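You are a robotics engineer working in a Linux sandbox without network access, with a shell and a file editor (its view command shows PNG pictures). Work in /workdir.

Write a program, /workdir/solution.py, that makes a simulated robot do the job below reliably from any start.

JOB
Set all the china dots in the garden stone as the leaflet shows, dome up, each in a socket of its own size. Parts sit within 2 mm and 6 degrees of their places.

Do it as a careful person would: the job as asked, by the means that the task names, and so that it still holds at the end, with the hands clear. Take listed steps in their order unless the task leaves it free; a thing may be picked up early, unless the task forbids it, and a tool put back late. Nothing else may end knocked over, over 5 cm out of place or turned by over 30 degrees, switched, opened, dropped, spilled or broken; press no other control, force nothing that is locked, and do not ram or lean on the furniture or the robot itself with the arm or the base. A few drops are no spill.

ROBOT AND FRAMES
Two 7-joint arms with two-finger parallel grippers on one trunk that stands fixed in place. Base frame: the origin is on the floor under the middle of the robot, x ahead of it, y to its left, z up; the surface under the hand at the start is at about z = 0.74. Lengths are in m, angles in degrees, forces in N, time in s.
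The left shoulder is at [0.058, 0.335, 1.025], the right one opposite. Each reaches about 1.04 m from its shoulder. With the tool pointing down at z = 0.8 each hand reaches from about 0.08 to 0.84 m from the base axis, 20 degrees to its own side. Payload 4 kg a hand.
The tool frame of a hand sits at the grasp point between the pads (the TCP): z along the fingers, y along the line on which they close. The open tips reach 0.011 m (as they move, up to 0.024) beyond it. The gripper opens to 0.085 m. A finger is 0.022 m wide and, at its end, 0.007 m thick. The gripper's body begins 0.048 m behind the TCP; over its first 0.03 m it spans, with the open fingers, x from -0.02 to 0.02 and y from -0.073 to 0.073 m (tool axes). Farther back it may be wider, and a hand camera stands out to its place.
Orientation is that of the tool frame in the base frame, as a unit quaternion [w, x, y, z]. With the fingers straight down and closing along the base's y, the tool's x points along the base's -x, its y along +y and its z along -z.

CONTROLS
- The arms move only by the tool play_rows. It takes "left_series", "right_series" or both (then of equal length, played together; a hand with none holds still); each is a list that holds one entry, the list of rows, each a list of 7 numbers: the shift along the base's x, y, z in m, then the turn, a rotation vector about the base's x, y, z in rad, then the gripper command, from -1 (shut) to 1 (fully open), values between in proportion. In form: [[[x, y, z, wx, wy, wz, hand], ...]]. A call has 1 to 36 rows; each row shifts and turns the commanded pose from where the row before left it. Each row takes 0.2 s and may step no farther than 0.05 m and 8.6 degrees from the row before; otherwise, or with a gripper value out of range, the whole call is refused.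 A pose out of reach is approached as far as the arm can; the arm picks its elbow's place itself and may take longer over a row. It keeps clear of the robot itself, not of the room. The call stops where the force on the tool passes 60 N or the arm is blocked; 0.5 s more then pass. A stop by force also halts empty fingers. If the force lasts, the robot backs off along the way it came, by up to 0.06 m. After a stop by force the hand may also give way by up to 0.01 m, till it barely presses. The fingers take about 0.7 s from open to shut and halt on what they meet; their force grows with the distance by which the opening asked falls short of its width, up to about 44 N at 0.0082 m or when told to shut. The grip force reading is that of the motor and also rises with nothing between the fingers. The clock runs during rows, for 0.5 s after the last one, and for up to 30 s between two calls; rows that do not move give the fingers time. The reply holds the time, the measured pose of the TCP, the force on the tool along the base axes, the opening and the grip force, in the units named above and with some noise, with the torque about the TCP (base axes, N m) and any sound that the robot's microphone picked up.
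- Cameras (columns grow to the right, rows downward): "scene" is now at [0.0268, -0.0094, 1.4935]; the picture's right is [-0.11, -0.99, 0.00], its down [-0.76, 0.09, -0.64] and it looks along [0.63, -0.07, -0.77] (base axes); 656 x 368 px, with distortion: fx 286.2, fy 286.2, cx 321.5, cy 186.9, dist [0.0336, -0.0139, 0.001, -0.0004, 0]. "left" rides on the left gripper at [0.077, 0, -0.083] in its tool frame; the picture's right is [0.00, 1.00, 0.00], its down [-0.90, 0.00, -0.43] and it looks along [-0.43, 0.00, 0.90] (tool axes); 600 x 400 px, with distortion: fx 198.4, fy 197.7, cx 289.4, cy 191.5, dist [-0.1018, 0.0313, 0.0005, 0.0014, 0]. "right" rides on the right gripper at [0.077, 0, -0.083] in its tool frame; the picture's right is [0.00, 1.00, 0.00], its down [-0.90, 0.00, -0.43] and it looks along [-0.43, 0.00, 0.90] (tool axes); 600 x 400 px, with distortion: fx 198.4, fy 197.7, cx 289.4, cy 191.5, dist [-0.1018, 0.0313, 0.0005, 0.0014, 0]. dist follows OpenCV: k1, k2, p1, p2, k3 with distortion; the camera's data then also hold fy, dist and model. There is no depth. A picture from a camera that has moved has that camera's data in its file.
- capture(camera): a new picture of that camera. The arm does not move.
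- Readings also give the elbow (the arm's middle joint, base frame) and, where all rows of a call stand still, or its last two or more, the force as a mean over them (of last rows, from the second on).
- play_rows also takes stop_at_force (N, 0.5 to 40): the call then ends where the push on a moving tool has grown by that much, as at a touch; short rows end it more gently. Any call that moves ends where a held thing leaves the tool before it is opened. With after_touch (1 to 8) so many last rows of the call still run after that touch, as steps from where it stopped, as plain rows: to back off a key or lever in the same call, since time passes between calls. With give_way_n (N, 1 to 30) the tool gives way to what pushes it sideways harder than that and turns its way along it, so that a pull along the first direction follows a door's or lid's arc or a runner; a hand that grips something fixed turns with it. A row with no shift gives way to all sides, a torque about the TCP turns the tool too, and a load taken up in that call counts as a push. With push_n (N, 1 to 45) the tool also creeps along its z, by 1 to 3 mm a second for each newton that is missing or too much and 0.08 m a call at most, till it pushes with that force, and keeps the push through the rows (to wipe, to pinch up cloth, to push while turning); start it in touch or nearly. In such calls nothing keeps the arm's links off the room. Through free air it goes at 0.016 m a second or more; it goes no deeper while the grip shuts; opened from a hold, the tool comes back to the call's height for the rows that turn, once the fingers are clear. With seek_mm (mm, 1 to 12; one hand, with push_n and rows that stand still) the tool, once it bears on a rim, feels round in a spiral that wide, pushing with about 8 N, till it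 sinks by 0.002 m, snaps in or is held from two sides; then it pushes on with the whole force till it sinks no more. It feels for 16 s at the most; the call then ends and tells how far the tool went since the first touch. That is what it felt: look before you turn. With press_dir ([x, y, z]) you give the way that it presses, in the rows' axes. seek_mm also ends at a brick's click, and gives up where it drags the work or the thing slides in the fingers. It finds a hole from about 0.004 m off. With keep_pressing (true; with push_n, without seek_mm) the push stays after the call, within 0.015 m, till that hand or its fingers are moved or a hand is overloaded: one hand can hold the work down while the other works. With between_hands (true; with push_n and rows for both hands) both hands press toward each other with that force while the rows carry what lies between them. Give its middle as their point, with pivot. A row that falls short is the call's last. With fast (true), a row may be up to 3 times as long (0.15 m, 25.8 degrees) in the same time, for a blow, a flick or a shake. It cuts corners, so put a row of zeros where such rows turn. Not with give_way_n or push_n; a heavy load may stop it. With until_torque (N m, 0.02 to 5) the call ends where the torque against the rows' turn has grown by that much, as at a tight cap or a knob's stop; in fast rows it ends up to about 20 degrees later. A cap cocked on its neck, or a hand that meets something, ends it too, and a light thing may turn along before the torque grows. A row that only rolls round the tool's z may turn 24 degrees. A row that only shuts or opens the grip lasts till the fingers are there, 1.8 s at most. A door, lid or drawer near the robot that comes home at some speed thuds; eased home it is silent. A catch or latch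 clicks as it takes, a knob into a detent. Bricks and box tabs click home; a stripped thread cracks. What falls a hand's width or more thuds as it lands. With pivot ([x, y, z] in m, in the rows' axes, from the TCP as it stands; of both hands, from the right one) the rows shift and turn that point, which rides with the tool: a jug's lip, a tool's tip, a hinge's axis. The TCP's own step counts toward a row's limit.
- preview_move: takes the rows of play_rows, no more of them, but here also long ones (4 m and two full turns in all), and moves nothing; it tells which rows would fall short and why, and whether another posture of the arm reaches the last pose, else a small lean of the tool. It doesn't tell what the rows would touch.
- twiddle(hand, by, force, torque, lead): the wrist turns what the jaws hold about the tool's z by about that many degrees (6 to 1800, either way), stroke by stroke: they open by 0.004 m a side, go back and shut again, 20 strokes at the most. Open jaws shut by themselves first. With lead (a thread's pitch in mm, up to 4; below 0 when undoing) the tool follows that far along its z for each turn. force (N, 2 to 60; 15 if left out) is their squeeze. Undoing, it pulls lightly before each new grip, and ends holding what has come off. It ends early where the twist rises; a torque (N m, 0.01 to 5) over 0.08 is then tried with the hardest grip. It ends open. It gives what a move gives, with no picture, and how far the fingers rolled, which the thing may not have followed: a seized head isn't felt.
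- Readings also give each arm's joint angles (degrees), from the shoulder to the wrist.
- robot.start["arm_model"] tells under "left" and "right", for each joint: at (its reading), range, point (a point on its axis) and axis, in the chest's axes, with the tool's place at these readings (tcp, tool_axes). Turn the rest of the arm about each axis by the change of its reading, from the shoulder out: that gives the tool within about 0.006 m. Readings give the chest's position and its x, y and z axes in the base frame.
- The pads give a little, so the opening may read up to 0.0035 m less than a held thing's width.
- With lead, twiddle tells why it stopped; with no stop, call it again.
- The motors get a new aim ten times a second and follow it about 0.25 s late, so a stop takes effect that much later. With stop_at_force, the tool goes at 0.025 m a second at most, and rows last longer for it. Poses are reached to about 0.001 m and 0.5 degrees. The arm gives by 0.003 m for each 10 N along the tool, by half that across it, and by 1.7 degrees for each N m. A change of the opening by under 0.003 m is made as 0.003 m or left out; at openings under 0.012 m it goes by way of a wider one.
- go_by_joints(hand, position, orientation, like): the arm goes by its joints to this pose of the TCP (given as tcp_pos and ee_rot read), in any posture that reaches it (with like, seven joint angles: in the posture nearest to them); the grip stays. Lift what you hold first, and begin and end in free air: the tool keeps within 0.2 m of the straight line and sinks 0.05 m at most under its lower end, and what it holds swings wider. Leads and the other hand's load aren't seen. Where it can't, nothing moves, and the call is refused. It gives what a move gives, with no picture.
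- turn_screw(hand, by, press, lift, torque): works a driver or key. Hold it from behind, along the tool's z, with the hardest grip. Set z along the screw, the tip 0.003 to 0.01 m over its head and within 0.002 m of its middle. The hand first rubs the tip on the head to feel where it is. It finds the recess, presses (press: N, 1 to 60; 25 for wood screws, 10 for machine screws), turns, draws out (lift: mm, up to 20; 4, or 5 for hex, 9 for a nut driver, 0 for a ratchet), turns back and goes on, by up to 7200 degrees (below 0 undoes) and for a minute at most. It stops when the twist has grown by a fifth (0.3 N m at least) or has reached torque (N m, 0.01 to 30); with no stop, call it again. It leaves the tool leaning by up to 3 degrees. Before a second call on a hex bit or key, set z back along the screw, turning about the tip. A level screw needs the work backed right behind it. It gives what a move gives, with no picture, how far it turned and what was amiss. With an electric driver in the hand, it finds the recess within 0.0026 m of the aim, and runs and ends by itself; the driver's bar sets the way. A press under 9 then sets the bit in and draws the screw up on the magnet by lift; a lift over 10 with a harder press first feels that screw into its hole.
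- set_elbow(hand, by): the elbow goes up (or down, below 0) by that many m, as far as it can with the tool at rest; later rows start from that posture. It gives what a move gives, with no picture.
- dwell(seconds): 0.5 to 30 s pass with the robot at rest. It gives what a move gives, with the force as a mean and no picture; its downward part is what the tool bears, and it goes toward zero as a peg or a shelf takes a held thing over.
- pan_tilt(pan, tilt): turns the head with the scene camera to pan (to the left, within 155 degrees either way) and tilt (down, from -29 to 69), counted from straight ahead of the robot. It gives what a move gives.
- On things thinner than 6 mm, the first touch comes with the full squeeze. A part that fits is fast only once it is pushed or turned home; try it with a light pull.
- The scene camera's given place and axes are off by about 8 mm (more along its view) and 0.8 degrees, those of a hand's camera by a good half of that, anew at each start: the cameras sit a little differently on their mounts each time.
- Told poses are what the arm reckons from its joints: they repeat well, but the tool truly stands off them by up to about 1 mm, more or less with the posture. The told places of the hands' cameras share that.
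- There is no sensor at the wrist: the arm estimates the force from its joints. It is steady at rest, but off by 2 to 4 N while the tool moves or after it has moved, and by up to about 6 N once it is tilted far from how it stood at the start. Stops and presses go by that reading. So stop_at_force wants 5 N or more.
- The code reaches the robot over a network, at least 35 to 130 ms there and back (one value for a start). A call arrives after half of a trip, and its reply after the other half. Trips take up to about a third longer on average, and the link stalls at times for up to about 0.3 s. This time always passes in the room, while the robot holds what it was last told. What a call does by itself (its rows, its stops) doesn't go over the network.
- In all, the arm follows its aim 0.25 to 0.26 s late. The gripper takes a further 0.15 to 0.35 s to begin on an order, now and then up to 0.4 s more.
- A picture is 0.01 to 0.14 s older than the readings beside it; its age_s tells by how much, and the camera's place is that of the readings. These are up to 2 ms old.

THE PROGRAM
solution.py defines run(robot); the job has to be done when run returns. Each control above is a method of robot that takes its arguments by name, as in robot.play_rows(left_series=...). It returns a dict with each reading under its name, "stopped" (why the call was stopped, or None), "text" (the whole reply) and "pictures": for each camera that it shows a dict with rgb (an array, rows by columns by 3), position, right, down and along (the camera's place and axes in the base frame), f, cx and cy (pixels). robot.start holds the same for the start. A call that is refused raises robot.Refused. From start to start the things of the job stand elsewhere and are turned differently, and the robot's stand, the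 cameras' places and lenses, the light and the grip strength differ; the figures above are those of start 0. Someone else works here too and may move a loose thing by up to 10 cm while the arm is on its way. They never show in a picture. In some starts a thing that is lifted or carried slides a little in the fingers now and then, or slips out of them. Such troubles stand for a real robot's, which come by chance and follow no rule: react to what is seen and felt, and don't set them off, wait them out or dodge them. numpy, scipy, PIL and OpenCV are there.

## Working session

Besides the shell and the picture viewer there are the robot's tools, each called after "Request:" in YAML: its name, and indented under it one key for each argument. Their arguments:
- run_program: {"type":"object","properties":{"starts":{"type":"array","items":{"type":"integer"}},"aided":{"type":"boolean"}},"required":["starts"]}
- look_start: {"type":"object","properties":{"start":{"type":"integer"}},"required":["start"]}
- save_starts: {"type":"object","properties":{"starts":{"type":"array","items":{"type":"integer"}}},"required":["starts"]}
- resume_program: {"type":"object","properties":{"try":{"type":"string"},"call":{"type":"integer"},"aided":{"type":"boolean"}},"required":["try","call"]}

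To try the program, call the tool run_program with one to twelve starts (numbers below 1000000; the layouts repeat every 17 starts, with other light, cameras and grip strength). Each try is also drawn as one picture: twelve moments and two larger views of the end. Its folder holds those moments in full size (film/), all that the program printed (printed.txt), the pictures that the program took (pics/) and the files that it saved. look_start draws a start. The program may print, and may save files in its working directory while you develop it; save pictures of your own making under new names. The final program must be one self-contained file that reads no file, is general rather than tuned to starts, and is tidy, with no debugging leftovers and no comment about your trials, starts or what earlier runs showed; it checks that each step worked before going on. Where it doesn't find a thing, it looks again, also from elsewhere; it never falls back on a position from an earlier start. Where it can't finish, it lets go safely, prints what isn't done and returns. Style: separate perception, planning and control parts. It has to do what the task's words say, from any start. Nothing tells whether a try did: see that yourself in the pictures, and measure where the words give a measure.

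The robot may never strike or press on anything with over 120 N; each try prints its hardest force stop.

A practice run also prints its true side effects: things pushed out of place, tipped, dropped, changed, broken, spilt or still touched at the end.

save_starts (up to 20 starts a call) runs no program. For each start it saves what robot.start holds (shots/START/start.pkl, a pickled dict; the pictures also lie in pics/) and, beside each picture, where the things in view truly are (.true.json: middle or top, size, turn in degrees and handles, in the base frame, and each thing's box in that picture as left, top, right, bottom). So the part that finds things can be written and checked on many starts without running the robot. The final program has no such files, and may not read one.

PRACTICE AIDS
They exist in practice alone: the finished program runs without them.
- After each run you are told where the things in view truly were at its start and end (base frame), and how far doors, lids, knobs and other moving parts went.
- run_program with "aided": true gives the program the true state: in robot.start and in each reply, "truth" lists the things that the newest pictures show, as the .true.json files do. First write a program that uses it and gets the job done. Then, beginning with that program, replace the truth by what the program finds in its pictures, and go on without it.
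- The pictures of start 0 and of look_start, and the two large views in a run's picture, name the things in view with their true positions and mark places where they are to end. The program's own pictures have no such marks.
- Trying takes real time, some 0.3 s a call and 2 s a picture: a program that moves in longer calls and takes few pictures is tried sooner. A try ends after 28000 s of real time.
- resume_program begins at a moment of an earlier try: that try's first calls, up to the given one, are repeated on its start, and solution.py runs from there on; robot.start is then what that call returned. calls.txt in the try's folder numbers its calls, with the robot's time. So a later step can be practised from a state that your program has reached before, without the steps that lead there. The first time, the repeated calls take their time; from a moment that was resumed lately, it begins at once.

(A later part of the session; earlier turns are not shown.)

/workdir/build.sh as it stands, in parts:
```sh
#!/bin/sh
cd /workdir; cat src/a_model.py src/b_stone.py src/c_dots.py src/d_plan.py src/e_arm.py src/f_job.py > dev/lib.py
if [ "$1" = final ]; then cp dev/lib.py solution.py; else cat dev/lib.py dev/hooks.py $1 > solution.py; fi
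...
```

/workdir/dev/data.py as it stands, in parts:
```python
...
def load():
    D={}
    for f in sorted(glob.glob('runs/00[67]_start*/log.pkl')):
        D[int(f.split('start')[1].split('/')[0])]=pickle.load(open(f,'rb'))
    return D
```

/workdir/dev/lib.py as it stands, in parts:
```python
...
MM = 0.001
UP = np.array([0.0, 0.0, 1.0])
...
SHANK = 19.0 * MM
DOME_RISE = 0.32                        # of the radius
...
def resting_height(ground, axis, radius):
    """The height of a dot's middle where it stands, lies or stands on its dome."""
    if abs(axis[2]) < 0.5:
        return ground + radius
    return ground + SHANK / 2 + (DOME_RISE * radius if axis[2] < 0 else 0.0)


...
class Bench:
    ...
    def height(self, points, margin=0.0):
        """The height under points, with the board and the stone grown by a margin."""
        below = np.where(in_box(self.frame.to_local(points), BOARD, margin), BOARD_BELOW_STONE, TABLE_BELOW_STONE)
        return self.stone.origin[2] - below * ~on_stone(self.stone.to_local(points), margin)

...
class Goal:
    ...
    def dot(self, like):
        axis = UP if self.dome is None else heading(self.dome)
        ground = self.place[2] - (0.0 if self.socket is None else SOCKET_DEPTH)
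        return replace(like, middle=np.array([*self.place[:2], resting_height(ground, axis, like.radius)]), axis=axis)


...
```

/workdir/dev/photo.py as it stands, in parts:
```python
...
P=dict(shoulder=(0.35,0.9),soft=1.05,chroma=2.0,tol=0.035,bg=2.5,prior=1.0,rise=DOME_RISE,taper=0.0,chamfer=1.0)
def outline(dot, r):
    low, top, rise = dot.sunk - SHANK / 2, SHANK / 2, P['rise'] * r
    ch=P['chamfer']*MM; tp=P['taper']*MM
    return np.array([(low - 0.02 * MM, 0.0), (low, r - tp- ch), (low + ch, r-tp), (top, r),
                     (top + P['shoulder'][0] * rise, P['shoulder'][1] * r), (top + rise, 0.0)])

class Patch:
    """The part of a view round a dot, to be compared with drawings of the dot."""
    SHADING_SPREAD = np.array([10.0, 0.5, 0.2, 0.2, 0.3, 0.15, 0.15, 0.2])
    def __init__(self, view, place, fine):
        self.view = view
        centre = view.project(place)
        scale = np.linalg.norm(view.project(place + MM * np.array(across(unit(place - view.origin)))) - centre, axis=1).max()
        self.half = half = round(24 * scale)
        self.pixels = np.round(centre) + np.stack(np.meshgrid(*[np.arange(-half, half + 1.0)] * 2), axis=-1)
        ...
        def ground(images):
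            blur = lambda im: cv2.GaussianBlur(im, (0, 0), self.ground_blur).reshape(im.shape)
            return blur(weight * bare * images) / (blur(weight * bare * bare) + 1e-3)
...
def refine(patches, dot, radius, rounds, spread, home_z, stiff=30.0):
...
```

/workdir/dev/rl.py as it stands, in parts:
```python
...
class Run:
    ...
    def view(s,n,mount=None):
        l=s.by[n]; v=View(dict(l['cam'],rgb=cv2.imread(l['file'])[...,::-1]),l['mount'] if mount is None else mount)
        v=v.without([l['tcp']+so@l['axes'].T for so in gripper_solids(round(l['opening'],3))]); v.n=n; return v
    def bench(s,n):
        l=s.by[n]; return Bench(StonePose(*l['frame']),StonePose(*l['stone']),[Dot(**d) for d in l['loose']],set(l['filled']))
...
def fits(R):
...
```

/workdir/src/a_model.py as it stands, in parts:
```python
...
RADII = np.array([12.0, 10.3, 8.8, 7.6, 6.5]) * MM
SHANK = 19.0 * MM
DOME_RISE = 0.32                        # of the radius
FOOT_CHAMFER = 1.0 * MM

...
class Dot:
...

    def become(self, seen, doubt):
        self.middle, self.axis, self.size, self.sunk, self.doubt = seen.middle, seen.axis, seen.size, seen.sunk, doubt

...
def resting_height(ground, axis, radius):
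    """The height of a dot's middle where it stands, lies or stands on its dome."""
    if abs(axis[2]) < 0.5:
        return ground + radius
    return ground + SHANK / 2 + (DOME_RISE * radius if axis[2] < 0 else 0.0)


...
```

```bash
cd /workdir && cat dev/hooks.py dev/rl.py dev/endview.py dev/x_flip.py dev/x_flip2.py; ls runs; nproc
```

```text
# ---- development hooks ----
import pickle as _pk, time as _time, copy as _copy, traceback as _tb
_T={}; _LOG=[]; _N=[0]; _JOB=[None]
def _r(x,k=1): return np.round(np.asarray(x,float)*1e3,k).tolist()
_out=open('trace.txt','w')
def _p(*a): print(f'[{_N[0]}]',*a,file=_out,flush=True)
class _Robot:
    def __init__(s,r): s._r=r; s.start=r.start; s.Refused=r.Refused
    def __getattr__(s,n):
        f=getattr(s._r,n)
        def g(**k):
            _N[0]+=1
            t=_time.time(); o=f(**k); _T[n]=_T.get(n,0)+_time.time()-t
            if n=='preview_move':
                if 'short' in o['text']: _p('  preview:',o['text'][:300].replace('\n',' | '))
            elif o.get('stopped') and 'seek_mm' not in k and not ('stop_at_force' in k and 'as much as' in str(o['stopped'])): _p('  STOPPED',n,o['stopped'])
            if 'seek_mm' in k: _p('  seek:',o['stopped'])
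            if n!='capture' and n!='preview_move' and 'sound' in o['text']: _p('  SOUND',[l for l in o['text'].split('\n') if 'sound' in l])
            return o
        return g
def _wrap(owner,name,after=None,before=None):
    f=owner[name] if isinstance(owner,dict) else getattr(owner,name)
    def g(*a,**k):
        if before: before(*a,**k)
        o=f(*a,**k)
        if after: after(o,*a,**k)
        return o
    if isinstance(owner,dict): owner[name]=g
    else: setattr(owner,name,g)
def _d(d): return dict(middle=d.middle.copy(),axis=d.axis.copy(),size=d.size)
def _look(v,arm):
    import sys
    b=_JOB[0].bench; v.n=_N[0]
    _LOG.append(dict(n=_N[0],hand=arm.hand,tag=sys._getframe(2).f_code.co_name+'/'+sys._getframe(3).f_code.co_name,cam={k:x for k,x in v.picture.items() if k!='rgb'},mount=arm.mount.copy(),tcp=arm.position,axes=arm.axes,opening=arm.opening,
      pose=(arm.pose.position,arm.pose.yaw,arm.pose.lean),stone=(b.stone.origin,b.stone.yaw),frame=(b.frame.origin,b.frame.yaw),loose=[_d(d) for d in b.loose],filled=set(b.filled),held=arm.held and _d(arm.held)))
_wrap(Arm,'look',_look)
_G=globals()
def _ds(d): return f's{d.size} {_r(d.middle)} tilt {d.tilt:.0f} az {azimuth(d.axis):.0f}'
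def _ps(p): return f'{_r(p.position,0)} yaw {p.yaw:.0f} lean {p.lean:.0f}'
_wrap(_G,'calibrate',lambda o,t,g:_p('cal',len(t),np.round(o[0],1),_r(o[1].origin),round(o[1].yaw,2),round(o[2],2)))
_wrap(Job,'survey',lambda o,j,*a:_p('survey',len(j.bench.loose),'surplus',[j.bench.surplus(s) for s in range(5)],*['\n      '+_ds(d) for d in j.bench.loose] if j.arm.hand=='right' or _N[0]>60 else []))
_wrap(Job,'measure',lambda o,j,d,*a:_p('  measured',_ds(d),round(d.doubt,2),'surplus',[j.bench.surplus(s) for s in range(5)]))
_wrap(Job,'search',lambda o,j,s:_p('search done',o),lambda j,s:_p('SEARCH',s))
_wrap(_G,'sight_dots_on_stone',lambda o,v,b:o and _p('  ON STONE',[(_r(b.stone.to_local(s.place),0),_r(s.radius)) for s in o]))
_wrap(Arm,'park',lambda o,a:o or _p('  PARK FAILED',a.hand))
_wrap(Job,'advance',before=lambda j,d,*a:_p('== advance',_ds(d),'clock',(j.arm or j.arms['left']).reading['clock']))
_wrap(Job,'plan',lambda t,j,*a:_p('  plan',t and f'{t.hand} pick {_ps(t.pick)} put {_ps(t.put)} socket {t.socket} cost {t.cost:.1f}'))
def _fit(f,b,s,v):
    import sys
    if sys._getframe(2).f_code.co_name!='update_dots': _p('  fit',_ds(f.dot),np.round(f.supports,2))
_wrap(_G,'fit_dot',_fit)
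_wrap(_G,'fit_stone',lambda o,v,g,l:l<1 and _p('  stone',o and (_r(o[0].origin-g.origin),round(o[0].yaw-g.yaw,2),len(o[1].points))))
_wrap(_G,'foot_offset',lambda o,*a:_p('  foot',o and _r(o)))
_wrap(_G,'sits_in_socket',lambda o,*a:o or _p('  NOT SEATED',a[-1]))
def _felt(o,a,*k):
    j=_JOB[0]; s=''
    if a.held:
        f=a.held_dot().foot; c=min((j.bench.stone.socket(i) for i in range(18)),key=lambda c:level_distance(c,f))
        s=f'foot-socket (ahead,side,up) {_r((f-c)@about_z(a.pose.yaw))}' if level_distance(c,f)<.01 else f'foot {_r(f)}'
    _p('  felt',o,s,'F',a.reading[a.hand+'_contact_force'],'open',_r(a.opening))
_wrap(Arm,'feel',_felt); _wrap(Arm,'seek',_felt)
_wrap(Arm,'set_opening',lambda o,a,w:w or _p('  grip',_r(a.opening),a.reading[a.hand+'_gripper_force'],'J',a.reading[a.hand+'_joint angles'],'elbow',_r(a.reading[a.hand+'_elbow'],0)))
_wrap(Arm,'move',lambda o,a,*p,**k:o or _p('  MOVE FAILED',a.hand,_ps(p[-1]),'at',_ps(a.pose),a.reading[a.hand+'_joint angles']))
_si=Setback.__init__
def _sb(s,*a): _p('  SETBACK',*a); _si(s,*a)
Setback.__init__=_sb
_wrap(Job,'__init__',lambda o,j,r:_JOB.__setitem__(0,j))
_run=run
def run(robot):
    t=_time.process_time()
    try: _run(_Robot(robot))
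    except Exception: _p(_tb.format_exc()); raise
    finally:
        _p('cpu',round(_time.process_time()-t),{k:round(v) for k,v in _T.items()}); _pk.dump(_LOG,open('log.pkl','wb'))
import sys,pickle,glob,os; sys.path.insert(0,'/workdir/dev')
from lib import *
class Run:
    def __init__(s,name):
        s.dir=glob.glob(f'/workdir/runs/{name}*')[0]; s.L=pickle.load(open(s.dir+'/log.pkl','rb'))
        fs=[f for f in sorted(glob.glob(s.dir+'/pics/*.png'),key=lambda f:int(os.path.basename(f).split('_')[0])) if 'scene' not in f and not os.path.basename(f).startswith('000')]
        assert len(fs)==len(s.L),(len(fs),len(s.L))
        for l,f in zip(s.L,fs): l['file']=f
        s.by={l['n']:l for l in s.L}
    def view(s,n,mount=None):
        l=s.by[n]; v=View(dict(l['cam'],rgb=cv2.imread(l['file'])[...,::-1]),l['mount'] if mount is None else mount)
        v=v.without([l['tcp']+so@l['axes'].T for so in gripper_solids(round(l['opening'],3))]); v.n=n; return v
    def bench(s,n):
        l=s.by[n]; return Bench(StonePose(*l['frame']),StonePose(*l['stone']),[Dot(**d) for d in l['loose']],set(l['filled']))
    def held(s,n):
        l=s.by[n]; return Dot(**l['held']).moved(l['axes'],l['tcp'])
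def draw(v,dots,at=None,half=28,sc=5,gain=1.15,text=None):
    c=np.round(v.project(dots[0].middle if at is None else at)).astype(int); im=cv2.getRectSubPix(v.rgb,(2*half+1,2*half+1),tuple(map(float,c)))
    im=cv2.resize((np.clip(im*gain/255,0,1)**.8*255).astype(np.uint8),None,fx=sc,fy=sc,interpolation=cv2.INTER_CUBIC)
    for dot,col in zip(dots,[(255,0,0),(0,160,255),(0,255,0)]*30):
        p,_=silhouette(v,dot_surface(dot))
        for u in (v.project(p)-c+half+.5)*sc-.5: cv2.circle(im,tuple(np.round(u).astype(int).tolist()),1 if sc>3 else 0,col,-1)
    cv2.putText(im,text or str(v.n),(2,12),0,.4,(0,0,255),1)
    return im
def sheet(ims,cols,f='/tmp/a.png'):
    ims=ims+[ims[0]*0]*(-len(ims)%cols); cv2.imwrite(f,np.vstack([np.hstack(ims[i:i+cols]) for i in range(0,len(ims),cols)])[...,::-1])

def fits(R):
    "(call, kind, Dot) of the measured / fit lines of a run"
    import re
    out=[]
    for l in open(R.dir+'/trace.txt'):
        m=re.match(r'\[(\d+)\]\s+(measured|fit) s(\d) \[(.*?)\] tilt (\d+) az (-?\d+)',l)
        if m:
            t,a=np.radians(float(m[5])),float(m[6]); out.append((int(m[1]),m[2],Dot(np.array(eval(m[4]))*MM,heading(a)*np.sin(t)+UP*np.cos(t),int(m[3]))))
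    return out
def crop(v,c,half=24,sc=4,text='',dots=(),chroma=False):
    p=np.round(v.project(c)).astype(int)
    if chroma:
        b=cv2.getRectSubPix(blueness(v),(2*half+1,2*half+1),tuple(map(float,p))); lo,hi=np.percentile(b,[3,99]); im=np.dstack([np.clip((b-lo)/(hi-lo),0,1)]*3)
    else:
        im=cv2.getRectSubPix(v.rgb,(2*half+1,2*half+1),tuple(map(float,p))); im=np.clip(im/im.max(),0,1)**1.6
    im=cv2.resize((im*255).astype(np.uint8),None,fx=sc,fy=sc,interpolation=cv2.INTER_CUBIC)
    for dot,col in zip(dots,[(255,0,0),(0,160,255),(0,255,0)]*30):
        q,_=silhouette(v,dot_surface(dot))
        for u in (v.project(q)-p+half+.5)*sc-.5: cv2.circle(im,tuple(np.round(u).astype(int).tolist()),0,col,-1)
    cv2.putText(im,text,(2,11),0,.38,(0,0,255),1)
    return im

def labels(R):
    import re
    out=[]
    for l in open(R.dir+'/trace.txt'):
        m=re.match(r'\[\d+\] LABEL (\S+)( \d+)? (\d+) (\d+) s(\d) \[(.*?)\] tilt (\d+) az (-?\d+)',l)
        if m:
            t,a=np.radians(float(m[7])),float(m[8]); ns=[n for n in R.by if int(m[3])<n<=int(m[4])]
            out.append((m[1],ns,Dot(np.array(eval(m[6]))*MM,heading(a)*np.sin(t)+UP*np.cos(t),int(m[5]))))
    return out
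import sys; sys.path.insert(0,'/workdir/dev')
from rl import *
ims=[]
for d in sorted(glob.glob(f'/workdir/runs/{sys.argv[1]}_*'),key=lambda d:int(d.split('start')[1])):
    R=Run(os.path.basename(d)); ls=[l for l in R.L if 'check_all' in l['tag']][-2:]
    for l in sorted(ls,key=lambda l:l['hand']):
        v=R.view(l['n']); b=R.bench(l['n']); s=OUTWARD[l['hand']]
        g=np.stack(np.broadcast_arrays(np.linspace(.06,-.06,300)[:,None],s*.097+np.linspace(.056,-.056,280)[None,:],.012),-1)
        im=sample(v.rgb,v.project(b.stone.to_base(g))); im=(np.clip(im/np.percentile(im,99.5),0,1)**1.3*255).astype(np.uint8)
        cv2.putText(im,d.split('start')[1],(2,14),0,.5,(255,255,0),1); ims.append(im)
sheet(ims,int(sys.argv[2]) if len(sys.argv)>2 else 6)

_FORCE={}
_opts=options
def options(bench,dot,hands,may_set):
    if _FORCE.get('lay'):
        found=[]
        for hand in hands:
            spots=free_spots(bench,SHOULDERS[hand]+[0.5,-0.05*OUTWARD[hand],0.0],dot)
            goals=[Goal(s,dome=azimuth(SHOULDERS[hand]-s)+a) for s in spots[:2] for a in (0,60,-60,180)]
            found+=transfers(bench,hand,dot,goals,(35,-55))
        yield sorted(found,key=lambda t:t.cost)
    else: yield from _opts(bench,dot,hands,may_set)
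_bec=Dot.become
def _become(s,seen,doubt):
    if _FORCE.get('dot') is s and seen.axis@_FORCE['axis']<-.5: seen=replace(seen,axis=-seen.axis)
    _bec(s,seen,doubt)
Dot.become=_become
def _views(job,dot,label):
    a=job.arm; way=azimuth(dot.middle-SHOULDERS[a.hand]); n0=_N[0]
    for turn,h,back in ((10,.16,0),(100,.11,0),(200,.11,0.02),(30,.135,.077),(130,.135,.077)):
        yaw=way+OUTWARD[a.hand]*turn
        p=raised(job.bench,Pose.bringing(CAMERA_IN_TOOL,dot.middle+h*UP-back*heading(yaw),yaw,0.0))
        if strain(job.bench,a.hand,p)<np.inf and clearance(job.bench,p.to_base(hand_points(.02,.02)))>0 and job.attempt(job.travel,p): a.look()
    _p('LABEL',label,n0,_N[0],_ds(dot))
def _run(robot):
    job=Job(robot); job.prepare(); b=job.bench; rng=np.random.default_rng(int(b.stone.origin[0]*1e6))
    def easy(size): return min((d for d in b.loose if d.size==size and d.tilt<5 and not b.is_on_stone(d) and d.turns<3),key=lambda d:abs(d.middle[0]-.55)+.5*abs(abs(d.middle[1])-.25),default=None)
    def flip(size):
        d=easy(size); d.turns+=1; _FORCE.clear(); _FORCE['lay']=True
        t=job.approach(d,False); _FORCE.clear()
        if t is None: raise Setback('no lay')
        job.grasp(d,t); job.put_down(t); d=t.result; _views(job,d,'lying')
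        d.axis=-d.axis; _FORCE.update(dot=d,axis=d.axis.copy())
        for _ in range(2):
            if d.tilt<45: break
            t=job.approach(d,False)
            if t is None: raise Setback('no stand')
            job.grasp(d,t); job.put_down(t); d=t.result; _FORCE.update(dot=d,axis=d.axis.copy())
        _FORCE.clear(); _views(job,d,'inverted')
        job.measure(d)
        if d.tilt>45: raise Setback('toppled')
        d.size=size; t=job.plan(d,HANDS,True); a=job.arm; a.asked_opening=t.width+.012
        job.travel(t.pick); a.feel(t.pick,8); a.set_opening(0); a.held=d.moved(a.axes.T,-a.axes.T@a.position); a.held.middle[1]=0; b.loose.remove(d)
        job.set_in_socket(t); _views(job,b.seated(t.socket),f'socket-inverted {t.socket}')
    def normal(size):
        d=easy(size); job.advance(d,True)
    def drop(size,local):
        d=easy(size); d.turns+=1; t=job.approach(d,False)
        if t is None: raise Setback('none')
        job.grasp(d,t); c=job.mirrored_place(local); job.travel(job.pose_for(c,t.pick)); job.arm.set_opening(.04); job.arm.held=None; job.robot.dwell(seconds=1.5)
        _views(job,Dot(c+.01*UP,UP,size),'dropped')
    for size in range(5):
        for f in (flip,normal):
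            try:
                if not job.attempt(f,size): job.recover()
            except Exception: _p(_tb.format_exc()); _FORCE.clear(); job.recover()
    for size,loc in zip(rng.permutation([1,2,3,4,1,2]),[(-.03,.28,0),(-.2,.2,0),(-.06,.09,0),(.0,.10,0),(-.03,.11,0),(0,.03,0)]):
        try:
            if not job.attempt(drop,int(size),np.array(loc)+[*rng.normal(0,.008,2),0]): job.recover()
        except Exception: _p(_tb.format_exc()); job.recover()
    job.survey_all(job.SURVEY_VIEWS); job.park()

_FORCE={}
_bec=Dot.become
def _become(s,seen,doubt):
    if _FORCE.get('dot') is s and seen.axis@_FORCE['axis']<-.5: seen=replace(seen,axis=-seen.axis)
    _bec(s,seen,doubt)
Dot.become=_become
def _views(job,dot,label):
    a=job.arm; way=azimuth(dot.middle-SHOULDERS[a.hand]); n0=_N[0]
    for turn,h,back in ((10,.16,0),(100,.11,0),(200,.11,0.02),(30,.135,.077),(130,.135,.077)):
        yaw=way+OUTWARD[a.hand]*turn
        p=raised(job.bench,Pose.bringing(CAMERA_IN_TOOL,dot.middle+h*UP-back*heading(yaw),yaw,0.0))
        if strain(job.bench,a.hand,p)<np.inf and clearance(job.bench,p.to_base(hand_points(.02,.02)))>0 and job.attempt(job.travel,p): a.look()
    _p('LABEL',label,n0,_N[0],_ds(dot))
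def _run(robot):
    job=Job(robot); job.prepare(); b=job.bench; rng=np.random.default_rng(int(b.stone.origin[0]*1e6))
    def easy(size): return min((d for d in b.loose if d.size==size and d.tilt<5 and not b.is_on_stone(d) and d.turns<3),key=lambda d:abs(d.middle[0]-.55)+.5*abs(abs(d.middle[1])-.25),default=None)
    def flip(size):
        d=easy(size); d.turns+=1; d.axis=-UP; _FORCE.update(dot=d,axis=-UP)
        for _ in range(4):
            if d.tilt<45: break
            t=job.approach(d,False)
            if t is None: raise Setback('no way')
            job.grasp(d,t); job.put_down(t); d=t.result; _FORCE.update(dot=d,axis=d.axis.copy())
            if d.tilt>45: _views(job,replace(d,axis=-d.axis),'lying')
        _FORCE.clear(); _views(job,d,'inverted')
        job.measure(d)
        if d.tilt>45: raise Setback('toppled')
        d.size=size; t=job.plan(d,HANDS,True); a=job.arm; a.asked_opening=t.width+.012
        job.travel(t.pick); a.feel(t.pick,8); a.set_opening(0); a.held=d.moved(a.axes.T,-a.axes.T@a.position); a.held.middle[1]=0; b.loose.remove(d)
        job.set_in_socket(t); _views(job,b.seated(t.socket),f'socket-inverted {t.socket}')
    def normal(size):
        d=easy(size); job.advance(d,True)
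    def drop(size,local):
        d=easy(size); d.turns+=1; t=job.approach(d,False)
        if t is None: raise Setback('none')
        job.grasp(d,t); c=job.mirrored_place(local); job.travel(job.pose_for(c,t.pick)); job.arm.set_opening(.04); job.arm.held=None; job.robot.dwell(seconds=1.5)
        _views(job,Dot(c+.01*UP,UP,size),'dropped')
    for size in range(5):
        for f in (flip,flip) if size==4 else (flip,):
            try:
                if not job.attempt(f,size): job.recover()
            except Exception: _p(_tb.format_exc()); _FORCE.clear(); job.recover()
    job.park()
002_start1
003_start0
004_start0
005_start0
006_start0
006_start1
006_start4
007_start11
007_start14
007_start5
007_start9
008_start2
009_start15
009_start5
009_start7
010_start17
010_start18
010_start21
010_start22
010_start23
010_start25
010_start26
010_start28
011_start19
011_start20
011_start24
011_start27
011_start30
011_start33
012_start36
012_start37
012_start41
012_start44
012_start47
2
```

```bash
cd /workdir && cat dev/t_fit.py dev/data.py; ls shots shots/0 shots/0/pics runs/010_start28 ; python3 - <<'E'
import json
d=json.load(open('/workdir/shots/0/pics/000_scene.true.json'))
print(type(d)); 
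for t in (d if isinstance(d,list) else d.get('things',d))[:8]: print(t)
E
sed -n 1,75p runs/010_start28/trace.txt | cut -c1-170
```

```text
import sys,time; sys.path.insert(0,'dev')
import lib
from lib import *; from data import load
def pairs():
    D=load()
    for s,d in D.items():
        L=d['log']
        for li,l in enumerate(L):
            if l['tag']!='A': continue
            m,o,y=d['cal'][l['hand']]; st=StonePose(o,y); b=Bench(st,st); V=[]
            for k in (l,L[li+1]):
                v=View(k['pic'],m); v.fingers=[outline(v,k['tcp']+f@k['axes'].T) for f in finger_ends(.042)]; V.append(v)
            c=np.array(l['t']['centre']); S=sight_dots_on_wood(V[0],b)
            S=[g for g in S if np.linalg.norm((g.place-c)[:2])<.015]
            if not S: print('none',s,li); continue
            yield s,li,l['t'],b,V,S[0]
def draw(v,dot,r=None,half=28,sc=4):
    c=np.round(v.project(dot.middle)).astype(int); im=cv2.getRectSubPix(v.rgb,(2*half+1,2*half+1),tuple(map(float,c)))
    im=cv2.resize(np.clip(im*1.15,0,255).astype(np.uint8),None,fx=sc,fy=sc,interpolation=cv2.INTER_CUBIC)
    p,_=silhouette(v,dot_surface(dot,r))
    for u in (v.project(p)-c+half+.5)*sc-.5: cv2.circle(im,tuple(np.round(u).astype(int).tolist()),0,(255,0,0),-1)
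    return im
if __name__=='__main__':
    ims=[];R={};t0=time.time();n=0;E=[]
    for s,li,t,b,V,g in pairs():
        C=[Contrast(v,g.place) for v in V]; F=fit_dot(C,g,b.heights_near(g.place)); f=F[0]; n+=1
        sz=SIZE_NAMES.index(t['name'].split()[0]); d=f.dot; H=SHANK+DOME_RISE*d.radius
        e=(d.foot+d.axis*H/2-t['centre'])*1e3; E.append(e)
        oth=[x for x in F if x.dot.size!=d.size or x.dot.axis@d.axis<.8]
        loc=b.frame.to_local(d.middle); out=np.array([-1,0,0]) if abs(loc[1])<.4 else np.array([0,np.sign(loc[1]),0])
        bad=d.size!=sz or abs(d.tilt-t['tilt'])>20
        if bad or t['tilt']>45 or f.support<.7: print(s,li,sz,d.size,t['tilt'],'az',round(azimuth(d.axis)),'out',round(d.axis@out,2),np.round(e,1),round(f.support,2),round(oth[0].support,2),oth[0].dot.size,'BAD'*bad); ims.append(np.vstack([draw(v,d) for v in V]))
        fr=refine_dot(C,d,d.radius,(1.5,1.5),[9,9,.5,.1 if d.tilt<45 else 20,.1,3],lambda r:d.middle[2]); R.setdefault((sz,t['tilt']>45),[]).append(fr.radius*1e3)
    print(n,(time.time()-t0)/n,np.mean(E,0),np.std(E,0)); print({k:(round(np.median(v),2),round(np.std(v),2)) for k,v in sorted(R.items())})
    ims=ims[:16]; ims+=[ims[0]*0]*(-len(ims)%8); cv2.imwrite('/tmp/a.png',np.vstack([np.hstack(ims[i:i+8]) for i in range(0,len(ims),8)])[...,::-1])
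import pickle,glob
def load():
    D={}
    for f in sorted(glob.glob('runs/00[67]_start*/log.pkl')):
        D[int(f.split('start')[1].split('/')[0])]=pickle.load(open(f,'rb'))
    return D
runs/010_start28:
calls.txt
film
film.png
log.pkl
pics
printed.txt
solution.py
trace.txt

shots:
0
1
10
11
12
13
14
15
16
2
3
4
5
6
7
8
9

shots/0:
pics
start.pkl

shots/0/pics:
000_left.json
000_left.png
000_left.true.json
000_right.json
000_right.png
000_right.true.json
000_scene.json
000_scene.png
000_scene.true.json
<class 'dict'>
{'name': 'largest china dot', 'centre': [0.825, 0.231, 0.76], 'size': [0.024, 0.024, 0.023], 'yaw': 19.0, 'tilt': 0, 'foot_top_z': [0.749, 0.772], 'box': [233, 149, 241, 156]}
{'name': 'largest china dot', 'centre': [0.64, -0.514, 0.751], 'size': [0.024, 0.024, 0.023], 'yaw': 5.0, 'tilt': 93, 'foot_top_z': [0.735, 0.768], 'box': [445, 171, 454, 178]}
{'name': 'large china dot', 'centre': [0.632, 0.305, 0.76], 'size': [0.021, 0.021, 0.022], 'yaw': -92.0, 'tilt': 0, 'foot_top_z': [0.749, 0.771], 'box': [205, 190, 213, 199]}
{'name': 'large china dot', 'centre': [0.816, -0.097, 0.76], 'size': [0.021, 0.021, 0.022], 'yaw': 9.0, 'tilt': 0, 'foot_top_z': [0.749, 0.771], 'box': [322, 144, 327, 151]}
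{'name': 'large china dot', 'centre': [0.724, -0.52, 0.75], 'size': [0.021, 0.021, 0.022], 'yaw': -7.0, 'tilt': 93, 'foot_top_z': [0.736, 0.764], 'box': [438, 155, 446, 161]}
{'name': 'large china dot', 'centre': [0.615, -0.384, 0.76], 'size': [0.021, 0.021, 0.022], 'yaw': -91.0, 'tilt': 0, 'foot_top_z': [0.749, 0.771], 'box': [412, 178, 419, 186]}
{'name': 'medium china dot', 'centre': [0.754, -0.299, 0.76], 'size': [0.018, 0.018, 0.022], 'yaw': -101.0, 'tilt': 0, 'foot_top_z': [0.749, 0.771], 'box': [378, 152, 384, 158]}
{'name': 'medium china dot', 'centre': [0.584, -0.501, 0.751], 'size': [0.018, 0.018, 0.022], 'yaw': 76.0, 'tilt': 0, 'foot_top_z': [0.74, 0.762], 'box': [449, 184, 456, 191]}
[14] cal 6 [ -0.9   2.5  -8.6   2.9 -10.2   0.1] [572.6, -40.9, 776.9] -0.15 0.15
[22] survey 9 surplus [-1, -2, -3, -1, -2]
[36] cal 6 [-3.5  4.1  5.6 10.5  6.   3.5] [572.7, -41.3, 776.3] -0.28 0.19
[44] survey 18 surplus [0, 0, -1, 1, 0] 
      s3 [590.3, 369.5, 749.4] tilt 0 az -129 
      s3 [460.9, 336.4, 758.2] tilt 0 az 103 
      s0 [632.9, 378.6, 751.9] tilt 90 az 95 
      s1 [374.6, 157.4, 748.9] tilt 0 az -143 
      s4 [634.0, 233.7, 758.3] tilt 0 az -165 
      s1 [710.7, 140.5, 758.2] tilt 0 az -169 
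      s3 [455.5, 175.6, 758.2] tilt 0 az 47 
      s2 [716.6, 32.2, 758.4] tilt 0 az 148 
      s4 [721.2, 215.7, 758.4] tilt 0 az 140 
      s2 [489.4, -459.2, 748.1] tilt 90 az -94 
      s3 [571.7, -255.3, 755.9] tilt 90 az 83 
      s3 [646.3, -440.3, 757.8] tilt 0 az 40 
      s4 [341.0, -315.1, 748.7] tilt 0 az 60 
      s1 [420.4, -292.3, 748.9] tilt 0 az -83 
      s1 [671.4, -335.8, 758.0] tilt 0 az 133 
      s2 [721.2, -191.0, 757.8] tilt 0 az 97 
      s4 [710.5, -293.8, 758.0] tilt 0 az 152 
      s0 [717.8, -353.6, 757.8] tilt 0 az 129
[44] == advance s0 [717.8, -353.6, 757.8] tilt 0 az 129 clock 68.9
[45]   plan right pick [718.0, -354.0, 782.0] yaw -37 lean 0 put [572.0, -170.0, 802.0] yaw -12 lean 0 socket 8 cost 2.8
[47]   measured s0 [717.7, -352.9, 757.9] tilt 0 az -98 0.15 surplus [0, -1, 0, 1, 0]
[49]   fit s0 [717.6, -352.9, 757.7] tilt 0 az -77 [0.79 0.63]
[50]   plan right pick [718.0, -353.0, 782.0] yaw -37 lean 0 put [572.0, -170.0, 802.0] yaw -12 lean 0 socket 8 cost 2.8
[52]   felt False  F [-0.3, -0.3, 0.2] open 33.1
[53]   grip 24.1 42.2 J [-7.9, 63.1, -15.5, 52.1, 15.1, 66.2, 138.0] elbow [430.0, -387.0, 1216.0]
[56]   stone ([-0.1, -0.3, -0.1], np.float64(0.03), 437)
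[57]   felt False foot-socket (ahead,side,up) [-0.1, 0.7, 5.2] F [-0.8, -0.3, 0.5] open 24.1
[58]   stone ([0.3, 0.3, 0.2], np.float64(0.03), 396)
[58]   foot -1.0
[60]   felt True foot-socket (ahead,side,up) [0.5, 0.3, -8.4] F [-0.9, 0.4, 1.8] open 24.1
[63] == advance s0 [632.9, 378.6, 751.9] tilt 90 az 95 clock 95.6
[66]   plan left pick [631.0, 397.0, 764.0] yaw 95 lean -55 put [408.0, 228.0, 767.0] yaw 65 lean 35 socket None cost 5.0
[68]   measured s0 [632.6, 379.8, 752.0] tilt 90 az -89 0.17 surplus [0, -1, 1, 0, 0]
[69]   plan left pick [633.0, 365.0, 768.0] yaw 91 lean 35 put [411.0, 254.0, 764.0] yaw 95 lean -55 socket None cost 5.5
[71]   fit s0 [632.9, 377.6, 751.5] tilt 90 az 93 [0.51 0.4 ]
[72]   plan left pick [632.0, 393.0, 768.0] yaw 273 lean 35 put [517.0, 195.0, 773.0] yaw 194 lean -55 socket None cost 5.2
[73]   plan left pick [632.0, 393.0, 768.0] yaw 273 lean 35 put [517.0, 195.0, 773.0] yaw 194 lean -55 socket None cost 5.2
[75]   fit s0 [632.8, 379.5, 752.4] tilt 90 az -89 [0.54 0.77]
[76]   plan left pick [633.0, 364.0, 768.0] yaw 91 lean 35 put [411.0, 254.0, 764.0] yaw 95 lean -55 socket None cost 5.7
[77]   plan left pick [633.0, 364.0, 768.0] yaw 91 lean 35 put [411.0, 254.0, 764.0] yaw 95 lean -55 socket None cost 5.7
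[79]   fit s0 [632.8, 379.6, 751.2] tilt 90 az -89 [0.59 0.42]
[80]   plan left pick [633.0, 365.0, 768.0] yaw 91 lean 35 put [411.0, 255.0, 764.0] yaw 95 lean -55 socket None cost 6.2
[82]   felt False  F [-1.1, 1.2, -0.5] open 33.1
[83]   grip 23.5 42.1 J [21.7, 60.6, 15.8, 72.8, 23.6, 59.3, 61.8] elbow [404.0, 199.0, 1230.0]
[87]   felt True foot [412.4, 238.8, 742.4] F [0.5, -1.0, 1.1] open 23.5
[89] == advance s0 [412.7, 238.7, 749.4] tilt 0 az 0 clock 142.0
[90]   plan left pick [413.0, 239.0, 774.0] yaw -5 lean 0 put [573.0, 88.0, 803.0] yaw 4 lean 0 socket 9 cost 2.5
[92]   measured s0 [409.1, 236.0, 749.5] tilt 0 az -167 0.16 surplus [0, -1, 1, 0, 0]
[94]   fit s0 [409.2, 235.9, 749.8] tilt 0 az -154 [0.55 0.25]
[94]   SETBACK a dot isn't seen well
[94] == advance s0 [409.1, 236.0, 749.5] tilt 0 az -167 clock 147.6
[95]   plan left pick [409.0, 236.0, 774.0] yaw 154 lean 0 put [573.0, 88.0, 803.0] yaw 4 lean 0 socket 9 cost 3.2
[97]   measured s0 [409.3, 235.8, 749.5] tilt 0 az 15 0.16 surplus [0, -1, 1, 0, 0]
[99]   fit s0 [409.3, 236.1, 749.6] tilt 0 az -82 [0.58 0.36]
[100]   plan left pick [409.0, 236.0, 774.0] yaw 154 lean 0 put [573.0, 88.0, 803.0] yaw 4 lean 0 socket 9 cost 3.2
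[102]   felt False  F [-0.2, -0.1, -0.7] open 33.1
[103]   grip 25.2 42.0 J [20.6, 34.3, 7.8, 122.5, -11.1, 23.8, 21.5] elbow [284.0, 251.0, 1372.0]
[104]   SETBACK the fingers didn't close on the dot as they should
[104] == advance s0 [409.3, 236.1, 749.6] tilt 0 az -82 clock 163.1
[105]   plan left pick [409.0, 235.0, 775.0] yaw 64 lean -5 put [572.0, 88.0, 803.0] yaw 9 lean -5 socket 9 cost 3.5
[108]   measured s0 [408.5, 234.2, 749.5] tilt 0 az 134 0.16 surplus [0, -1, 1, 0, 0]
[110]   fit s0 [408.6, 234.2, 749.6] tilt 0 az -59 [0.64 0.21]
[110]   SETBACK a dot isn't seen well
[110] == advance s0 [408.5, 234.2, 749.5] tilt 0 az 134 clock 172.1
[111]   plan left pick [408.0, 234.0, 774.0] yaw 234 lean 0 put [573.0, 88.0, 803.0] yaw 4 lean 0 socket 9 cost 3.6
[113]   measured s0 [408.6, 234.6, 749.5] tilt 0 az 86 0.16 surplus [0, -1, 1, 0, 0]
[115]   fit s0 [408.8, 234.4, 749.6] tilt 0 az 150 [0.58 0.33]
[116]   plan left pick [409.0, 234.0, 774.0] yaw 234 lean 0 put [573.0, 88.0, 803.0] yaw 4 lean 0 socket 9 cost 3.6
[118]   felt False  F [-0.3, 1.6, 0.0] open 34.5
[119]   grip 24.4 42.1 J [32.9, 35.7, 24.7, 123.4, -33.1, 27.0, -36.6] elbow [271.0, 200.0, 1365.0]
[122]   stone ([-0.0, 0.1, -0.2], np.float64(-0.02), 443)
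```

```bash
cd /workdir && cp -r src src_v2 && cat > dev/ds.py <<'E'
import sys,re; sys.path.insert(0,'/workdir/dev')
from rl import *
def gripped(R):
    "(measure call, hover call, Dot) of each look that was followed by a good grip"
    F={f[0]:f for f in fits(R)}; out=[]; m=h=None; lines=open(R.dir+'/trace.txt').read().split('\n')
    for i,l in enumerate(lines):
        k=re.match(r'\[(\d+)\]\s+(measured|fit|grip) ',l)
        if not k: continue
        n=int(k[1])
        if k[2]=='measured': m=n
        elif k[2]=='fit': h=n
        elif 'SETBACK' not in lines[i+1] and m and h: out.append((m,h,F[h][2],float(l.split()[2])))
    return out
def runs(*pre): return [os.path.basename(d) for p in pre for d in sorted(glob.glob(f'/workdir/runs/{p}_*'))]
E
cat > dev/tune.py <<'E'
import sys,time; sys.path.insert(0,'/workdir/dev')
from ds import *
import photo; from photo import *
from multiprocessing import Pool
cv2.setNumThreads(1)
cases=[]
rng=np.random.default_rng(0)
for name in runs('010'):
    R=Run(name); G=[g for g in gripped(R) if g[2].tilt<5 and abs(g[3]*MM+.3*MM-2*g[2].radius)<.5*MM]
    for i in rng.permutation(len(G))[:4]:
        m,h,d,w=G[i]; cases.append(([R.view(m),R.view(h)],d,float(R.bench(m).height(d.middle))))
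def total(kw):
    old=dict(P); P.update(kw); T=0; dz=[]; rr=[]
    for vs,d,g in cases:
        ps=[Patch(v,d.middle,True) for v in vs]
        o=refine(ps,d,d.radius,6,[9,9,.7,0,0,kw.get('fr',0)],lambda r:resting_height(g,UP,r)); T+=o[2]; dz.append((o[0].middle[2]-g-SHANK/2)*1e3); rr.append((o[1]-d.radius)*1e3)
    P.update(old); return kw,round(T/len(cases),1),round(np.mean(dz),2),round(np.std(dz),2),round(np.mean(rr),2),round(np.std(rr),2)
if __name__=='__main__':
    with Pool(2) as p:
        for r in p.imap(total,eval(sys.argv[1])): print(r,flush=True)
E
time OMP_NUM_THREADS=1 python3 dev/tune.py "[{},dict(fr=2),dict(rise=.25),dict(rise=.4),dict(taper=.5),dict(taper=1.),dict(chamfer=.3),dict(chamfer=1.8),dict(shoulder=(.35,.8)),dict(shoulder=(.5,.9)),dict(shoulder=(.2,.9)),dict(shoulder=(.6,.7)),dict(soft=.9),dict(soft=1.2)]"
```

```text
({}, 1519.8, np.float64(-0.05), np.float64(0.22), np.float64(0.0), np.float64(0.0))
({'fr': 2}, 1517.0, np.float64(-0.06), np.float64(0.23), np.float64(0.02), np.float64(0.14))
({'rise': 0.25}, 1558.2, np.float64(-0.03), np.float64(0.24), np.float64(0.0), np.float64(0.0))
({'rise': 0.4}, 1501.5, np.float64(-0.08), np.float64(0.2), np.float64(0.0), np.float64(0.0))
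({'taper': 0.5}, 1519.3, np.float64(-0.07), np.float64(0.23), np.float64(0.0), np.float64(0.0))
({'taper': 1.0}, 1527.0, np.float64(-0.07), np.float64(0.23), np.float64(0.0), np.float64(0.0))
({'chamfer': 0.3}, 1519.0, np.float64(-0.04), np.float64(0.23), np.float64(0.0), np.float64(0.0))
({'chamfer': 1.8}, 1523.3, np.float64(-0.06), np.float64(0.22), np.float64(0.0), np.float64(0.0))
({'shoulder': (0.35, 0.8)}, 1637.1, np.float64(-0.1), np.float64(0.19), np.float64(0.0), np.float64(0.0))
({'shoulder': (0.5, 0.9)}, 1543.8, np.float64(-0.13), np.float64(0.2), np.float64(0.0), np.float64(0.0))
({'shoulder': (0.2, 0.9)}, 1634.4, np.float64(-0.11), np.float64(0.2), np.float64(0.0), np.float64(0.0))
({'shoulder': (0.6, 0.7)}, 1593.2, np.float64(-0.08), np.float64(0.2), np.float64(0.0), np.float64(0.0))
({'soft': 0.9}, 1552.2, np.float64(-0.04), np.float64(0.23), np.float64(0.0), np.float64(0.0))
({'soft': 1.2}, 1525.1, np.float64(-0.07), np.float64(0.23), np.float64(0.0), np.float64(0.0))
real	0m8.432s
user	0m13.022s
sys	0m1.250s
```

```bash
cd /workdir && python3 - <<'E'
s=open('dev/photo.py').read()
a=s.index("def outline"); b=s.index("class Patch")
s=s[:a]+'''def outline(dot, r):
    low, apex, rise = dot.sunk - SHANK / 2, SHANK / 2 + DOME_RISE * r + P['dh']*MM, P['rise'] * r
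    ch=P['chamfer']*MM; tp=P['taper']*MM
    return np.array([(low - 0.02 * MM, 0.0), (low, r - tp- ch), (low + ch, r-tp)]+[(apex-rise*(1-h), r*np.sqrt(1-h**P['p'])) for h in P['rings']])

'''+s[b:]
s=s.replace("P=dict(","P=dict(dh=0,p=2,rings=(0,.3,.6,1),")
open('dev/photo.py','w').write(s)
E
time OMP_NUM_THREADS=1 python3 dev/tune.py "[dict(rise=r,p=p) for r in (.32,.4,.5,.6) for p in (1.3,1.6,2,2.5)]+[dict(rise=.4,p=2,rings=(0,.2,.4,.6,.8,1)),dict(rise=.4,p=2,rings=(0,.45,1))]"
```

```text
({'rise': 0.32, 'p': 1.3}, 1534.9, np.float64(-0.04), np.float64(0.21), np.float64(0.0), np.float64(0.0))
({'rise': 0.32, 'p': 1.6}, 1510.0, np.float64(-0.05), np.float64(0.21), np.float64(0.0), np.float64(0.0))
({'rise': 0.32, 'p': 2}, 1518.1, np.float64(-0.13), np.float64(0.19), np.float64(0.0), np.float64(0.0))
({'rise': 0.32, 'p': 2.5}, 1548.2, np.float64(-0.2), np.float64(0.21), np.float64(0.0), np.float64(0.0))
({'rise': 0.4, 'p': 1.3}, 1521.9, np.float64(0.23), np.float64(0.27), np.float64(0.0), np.float64(0.0))
({'rise': 0.4, 'p': 1.6}, 1497.2, np.float64(0.19), np.float64(0.27), np.float64(0.0), np.float64(0.0))
({'rise': 0.4, 'p': 2}, 1493.6, np.float64(0.08), np.float64(0.25), np.float64(0.0), np.float64(0.0))
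({'rise': 0.4, 'p': 2.5}, 1508.3, np.float64(-0.03), np.float64(0.24), np.float64(0.0), np.float64(0.0))
({'rise': 0.5, 'p': 1.3}, 1560.8, np.float64(0.47), np.float64(0.32), np.float64(0.0), np.float64(0.0))
({'rise': 0.5, 'p': 1.6}, 1524.3, np.float64(0.41), np.float64(0.3), np.float64(0.0), np.float64(0.0))
({'rise': 0.5, 'p': 2}, 1500.1, np.float64(0.28), np.float64(0.28), np.float64(0.0), np.float64(0.0))
({'rise': 0.5, 'p': 2.5}, 1497.1, np.float64(0.17), np.float64(0.28), np.float64(0.0), np.float64(0.0))
({'rise': 0.6, 'p': 1.3}, 1635.1, np.float64(0.71), np.float64(0.36), np.float64(0.0), np.float64(0.0))
({'rise': 0.6, 'p': 1.6}, 1584.2, np.float64(0.62), np.float64(0.33), np.float64(0.0), np.float64(0.0))
({'rise': 0.6, 'p': 2}, 1536.7, np.float64(0.47), np.float64(0.31), np.float64(0.0), np.float64(0.0))
({'rise': 0.6, 'p': 2.5}, 1517.5, np.float64(0.35), np.float64(0.33), np.float64(0.0), np.float64(0.0))
({'rise': 0.4, 'p': 2, 'rings': (0, 0.2, 0.4, 0.6, 0.8, 1)}, 1489.8, np.float64(0.06), np.float64(0.24), np.float64(0.0), np.float64(0.0))
({'rise': 0.4, 'p': 2, 'rings': (0, 0.45, 1)}, 1508.6, np.float64(0.11), np.float64(0.24), np.float64(0.0), np.float64(0.0))
real	0m12.515s
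user	0m20.631s
sys	0m2.506s
```

```bash
cd /workdir && python3 - <<'E'
s=open('src/a_model.py').read()
s=s.replace("""SHANK = 19.0 * MM
DOME_RISE = 0.32                        # of the radius
FOOT_CHAMFER = 1.0 * MM""","""SHANK = 18.3 * MM
DOME_RISE = 0.4                         # of the radius
FOOT_CHAMFER = 0.8 * MM
TILT_ON_DOME = 166.0                    # a dot doesn't stand straight on its dome""")
s=s.replace('''    def become(self, seen, doubt):''','''    def profile(self, radius=None):
        """What shows of the dot's outline, as (heights over its middle, radii)."""
        radius, low = radius or self.radius, self.sunk - SHANK / 2
        rings = [(low, radius - FOOT_CHAMFER), (low + FOOT_CHAMFER, radius)]
        rings += [(SHANK / 2 + part * DOME_RISE * radius, np.sqrt(1 - part ** 2) * radius) for part in np.linspace(0, 1, 5)]
        return np.array(rings).T

    def become(self, seen, doubt):''')
s=s.replace('''    """The height of a dot's middle where it stands, lies or stands on its dome."""
    if abs(axis[2]) < 0.5:
        return ground + radius
    return ground + SHANK / 2 + (DOME_RISE * radius if axis[2] < 0 else 0.0)
''','''    """The height of a dot's middle where it touches level ground."""
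    cos, sin = axis[2], np.hypot(*axis[:2])
    return ground + SHANK / 2 * abs(cos) + radius * np.hypot(sin, DOME_RISE * min(cos, 0.0))
''')
open('src/a_model.py','w').write(s)
E
grep -n "sunk" src/*.py | cut -c1-150
```

```text
src/a_model.py:200:    sunk: float = 0.0                   # how much of the shank is hidden in a socket
src/a_model.py:219:        radius, low = radius or self.radius, self.sunk - SHANK / 2
src/a_model.py:225:        self.middle, self.axis, self.size, self.sunk, self.doubt = seen.middle, seen.axis, seen.size, seen.sunk, doubt
src/c_dots.py:100:    rings = [(dot.sunk, r - FOOT_CHAMFER), (max(dot.sunk, FOOT_CHAMFER), r)]
src/f_job.py:12:    SEATED_DEPTH = 5.5 * MM             # a foot that has sunk this far is in its socket
src/f_job.py:242:        def sunk():
src/f_job.py:264:        if not sunk():
src/f_job.py:266:        if not sunk():
```

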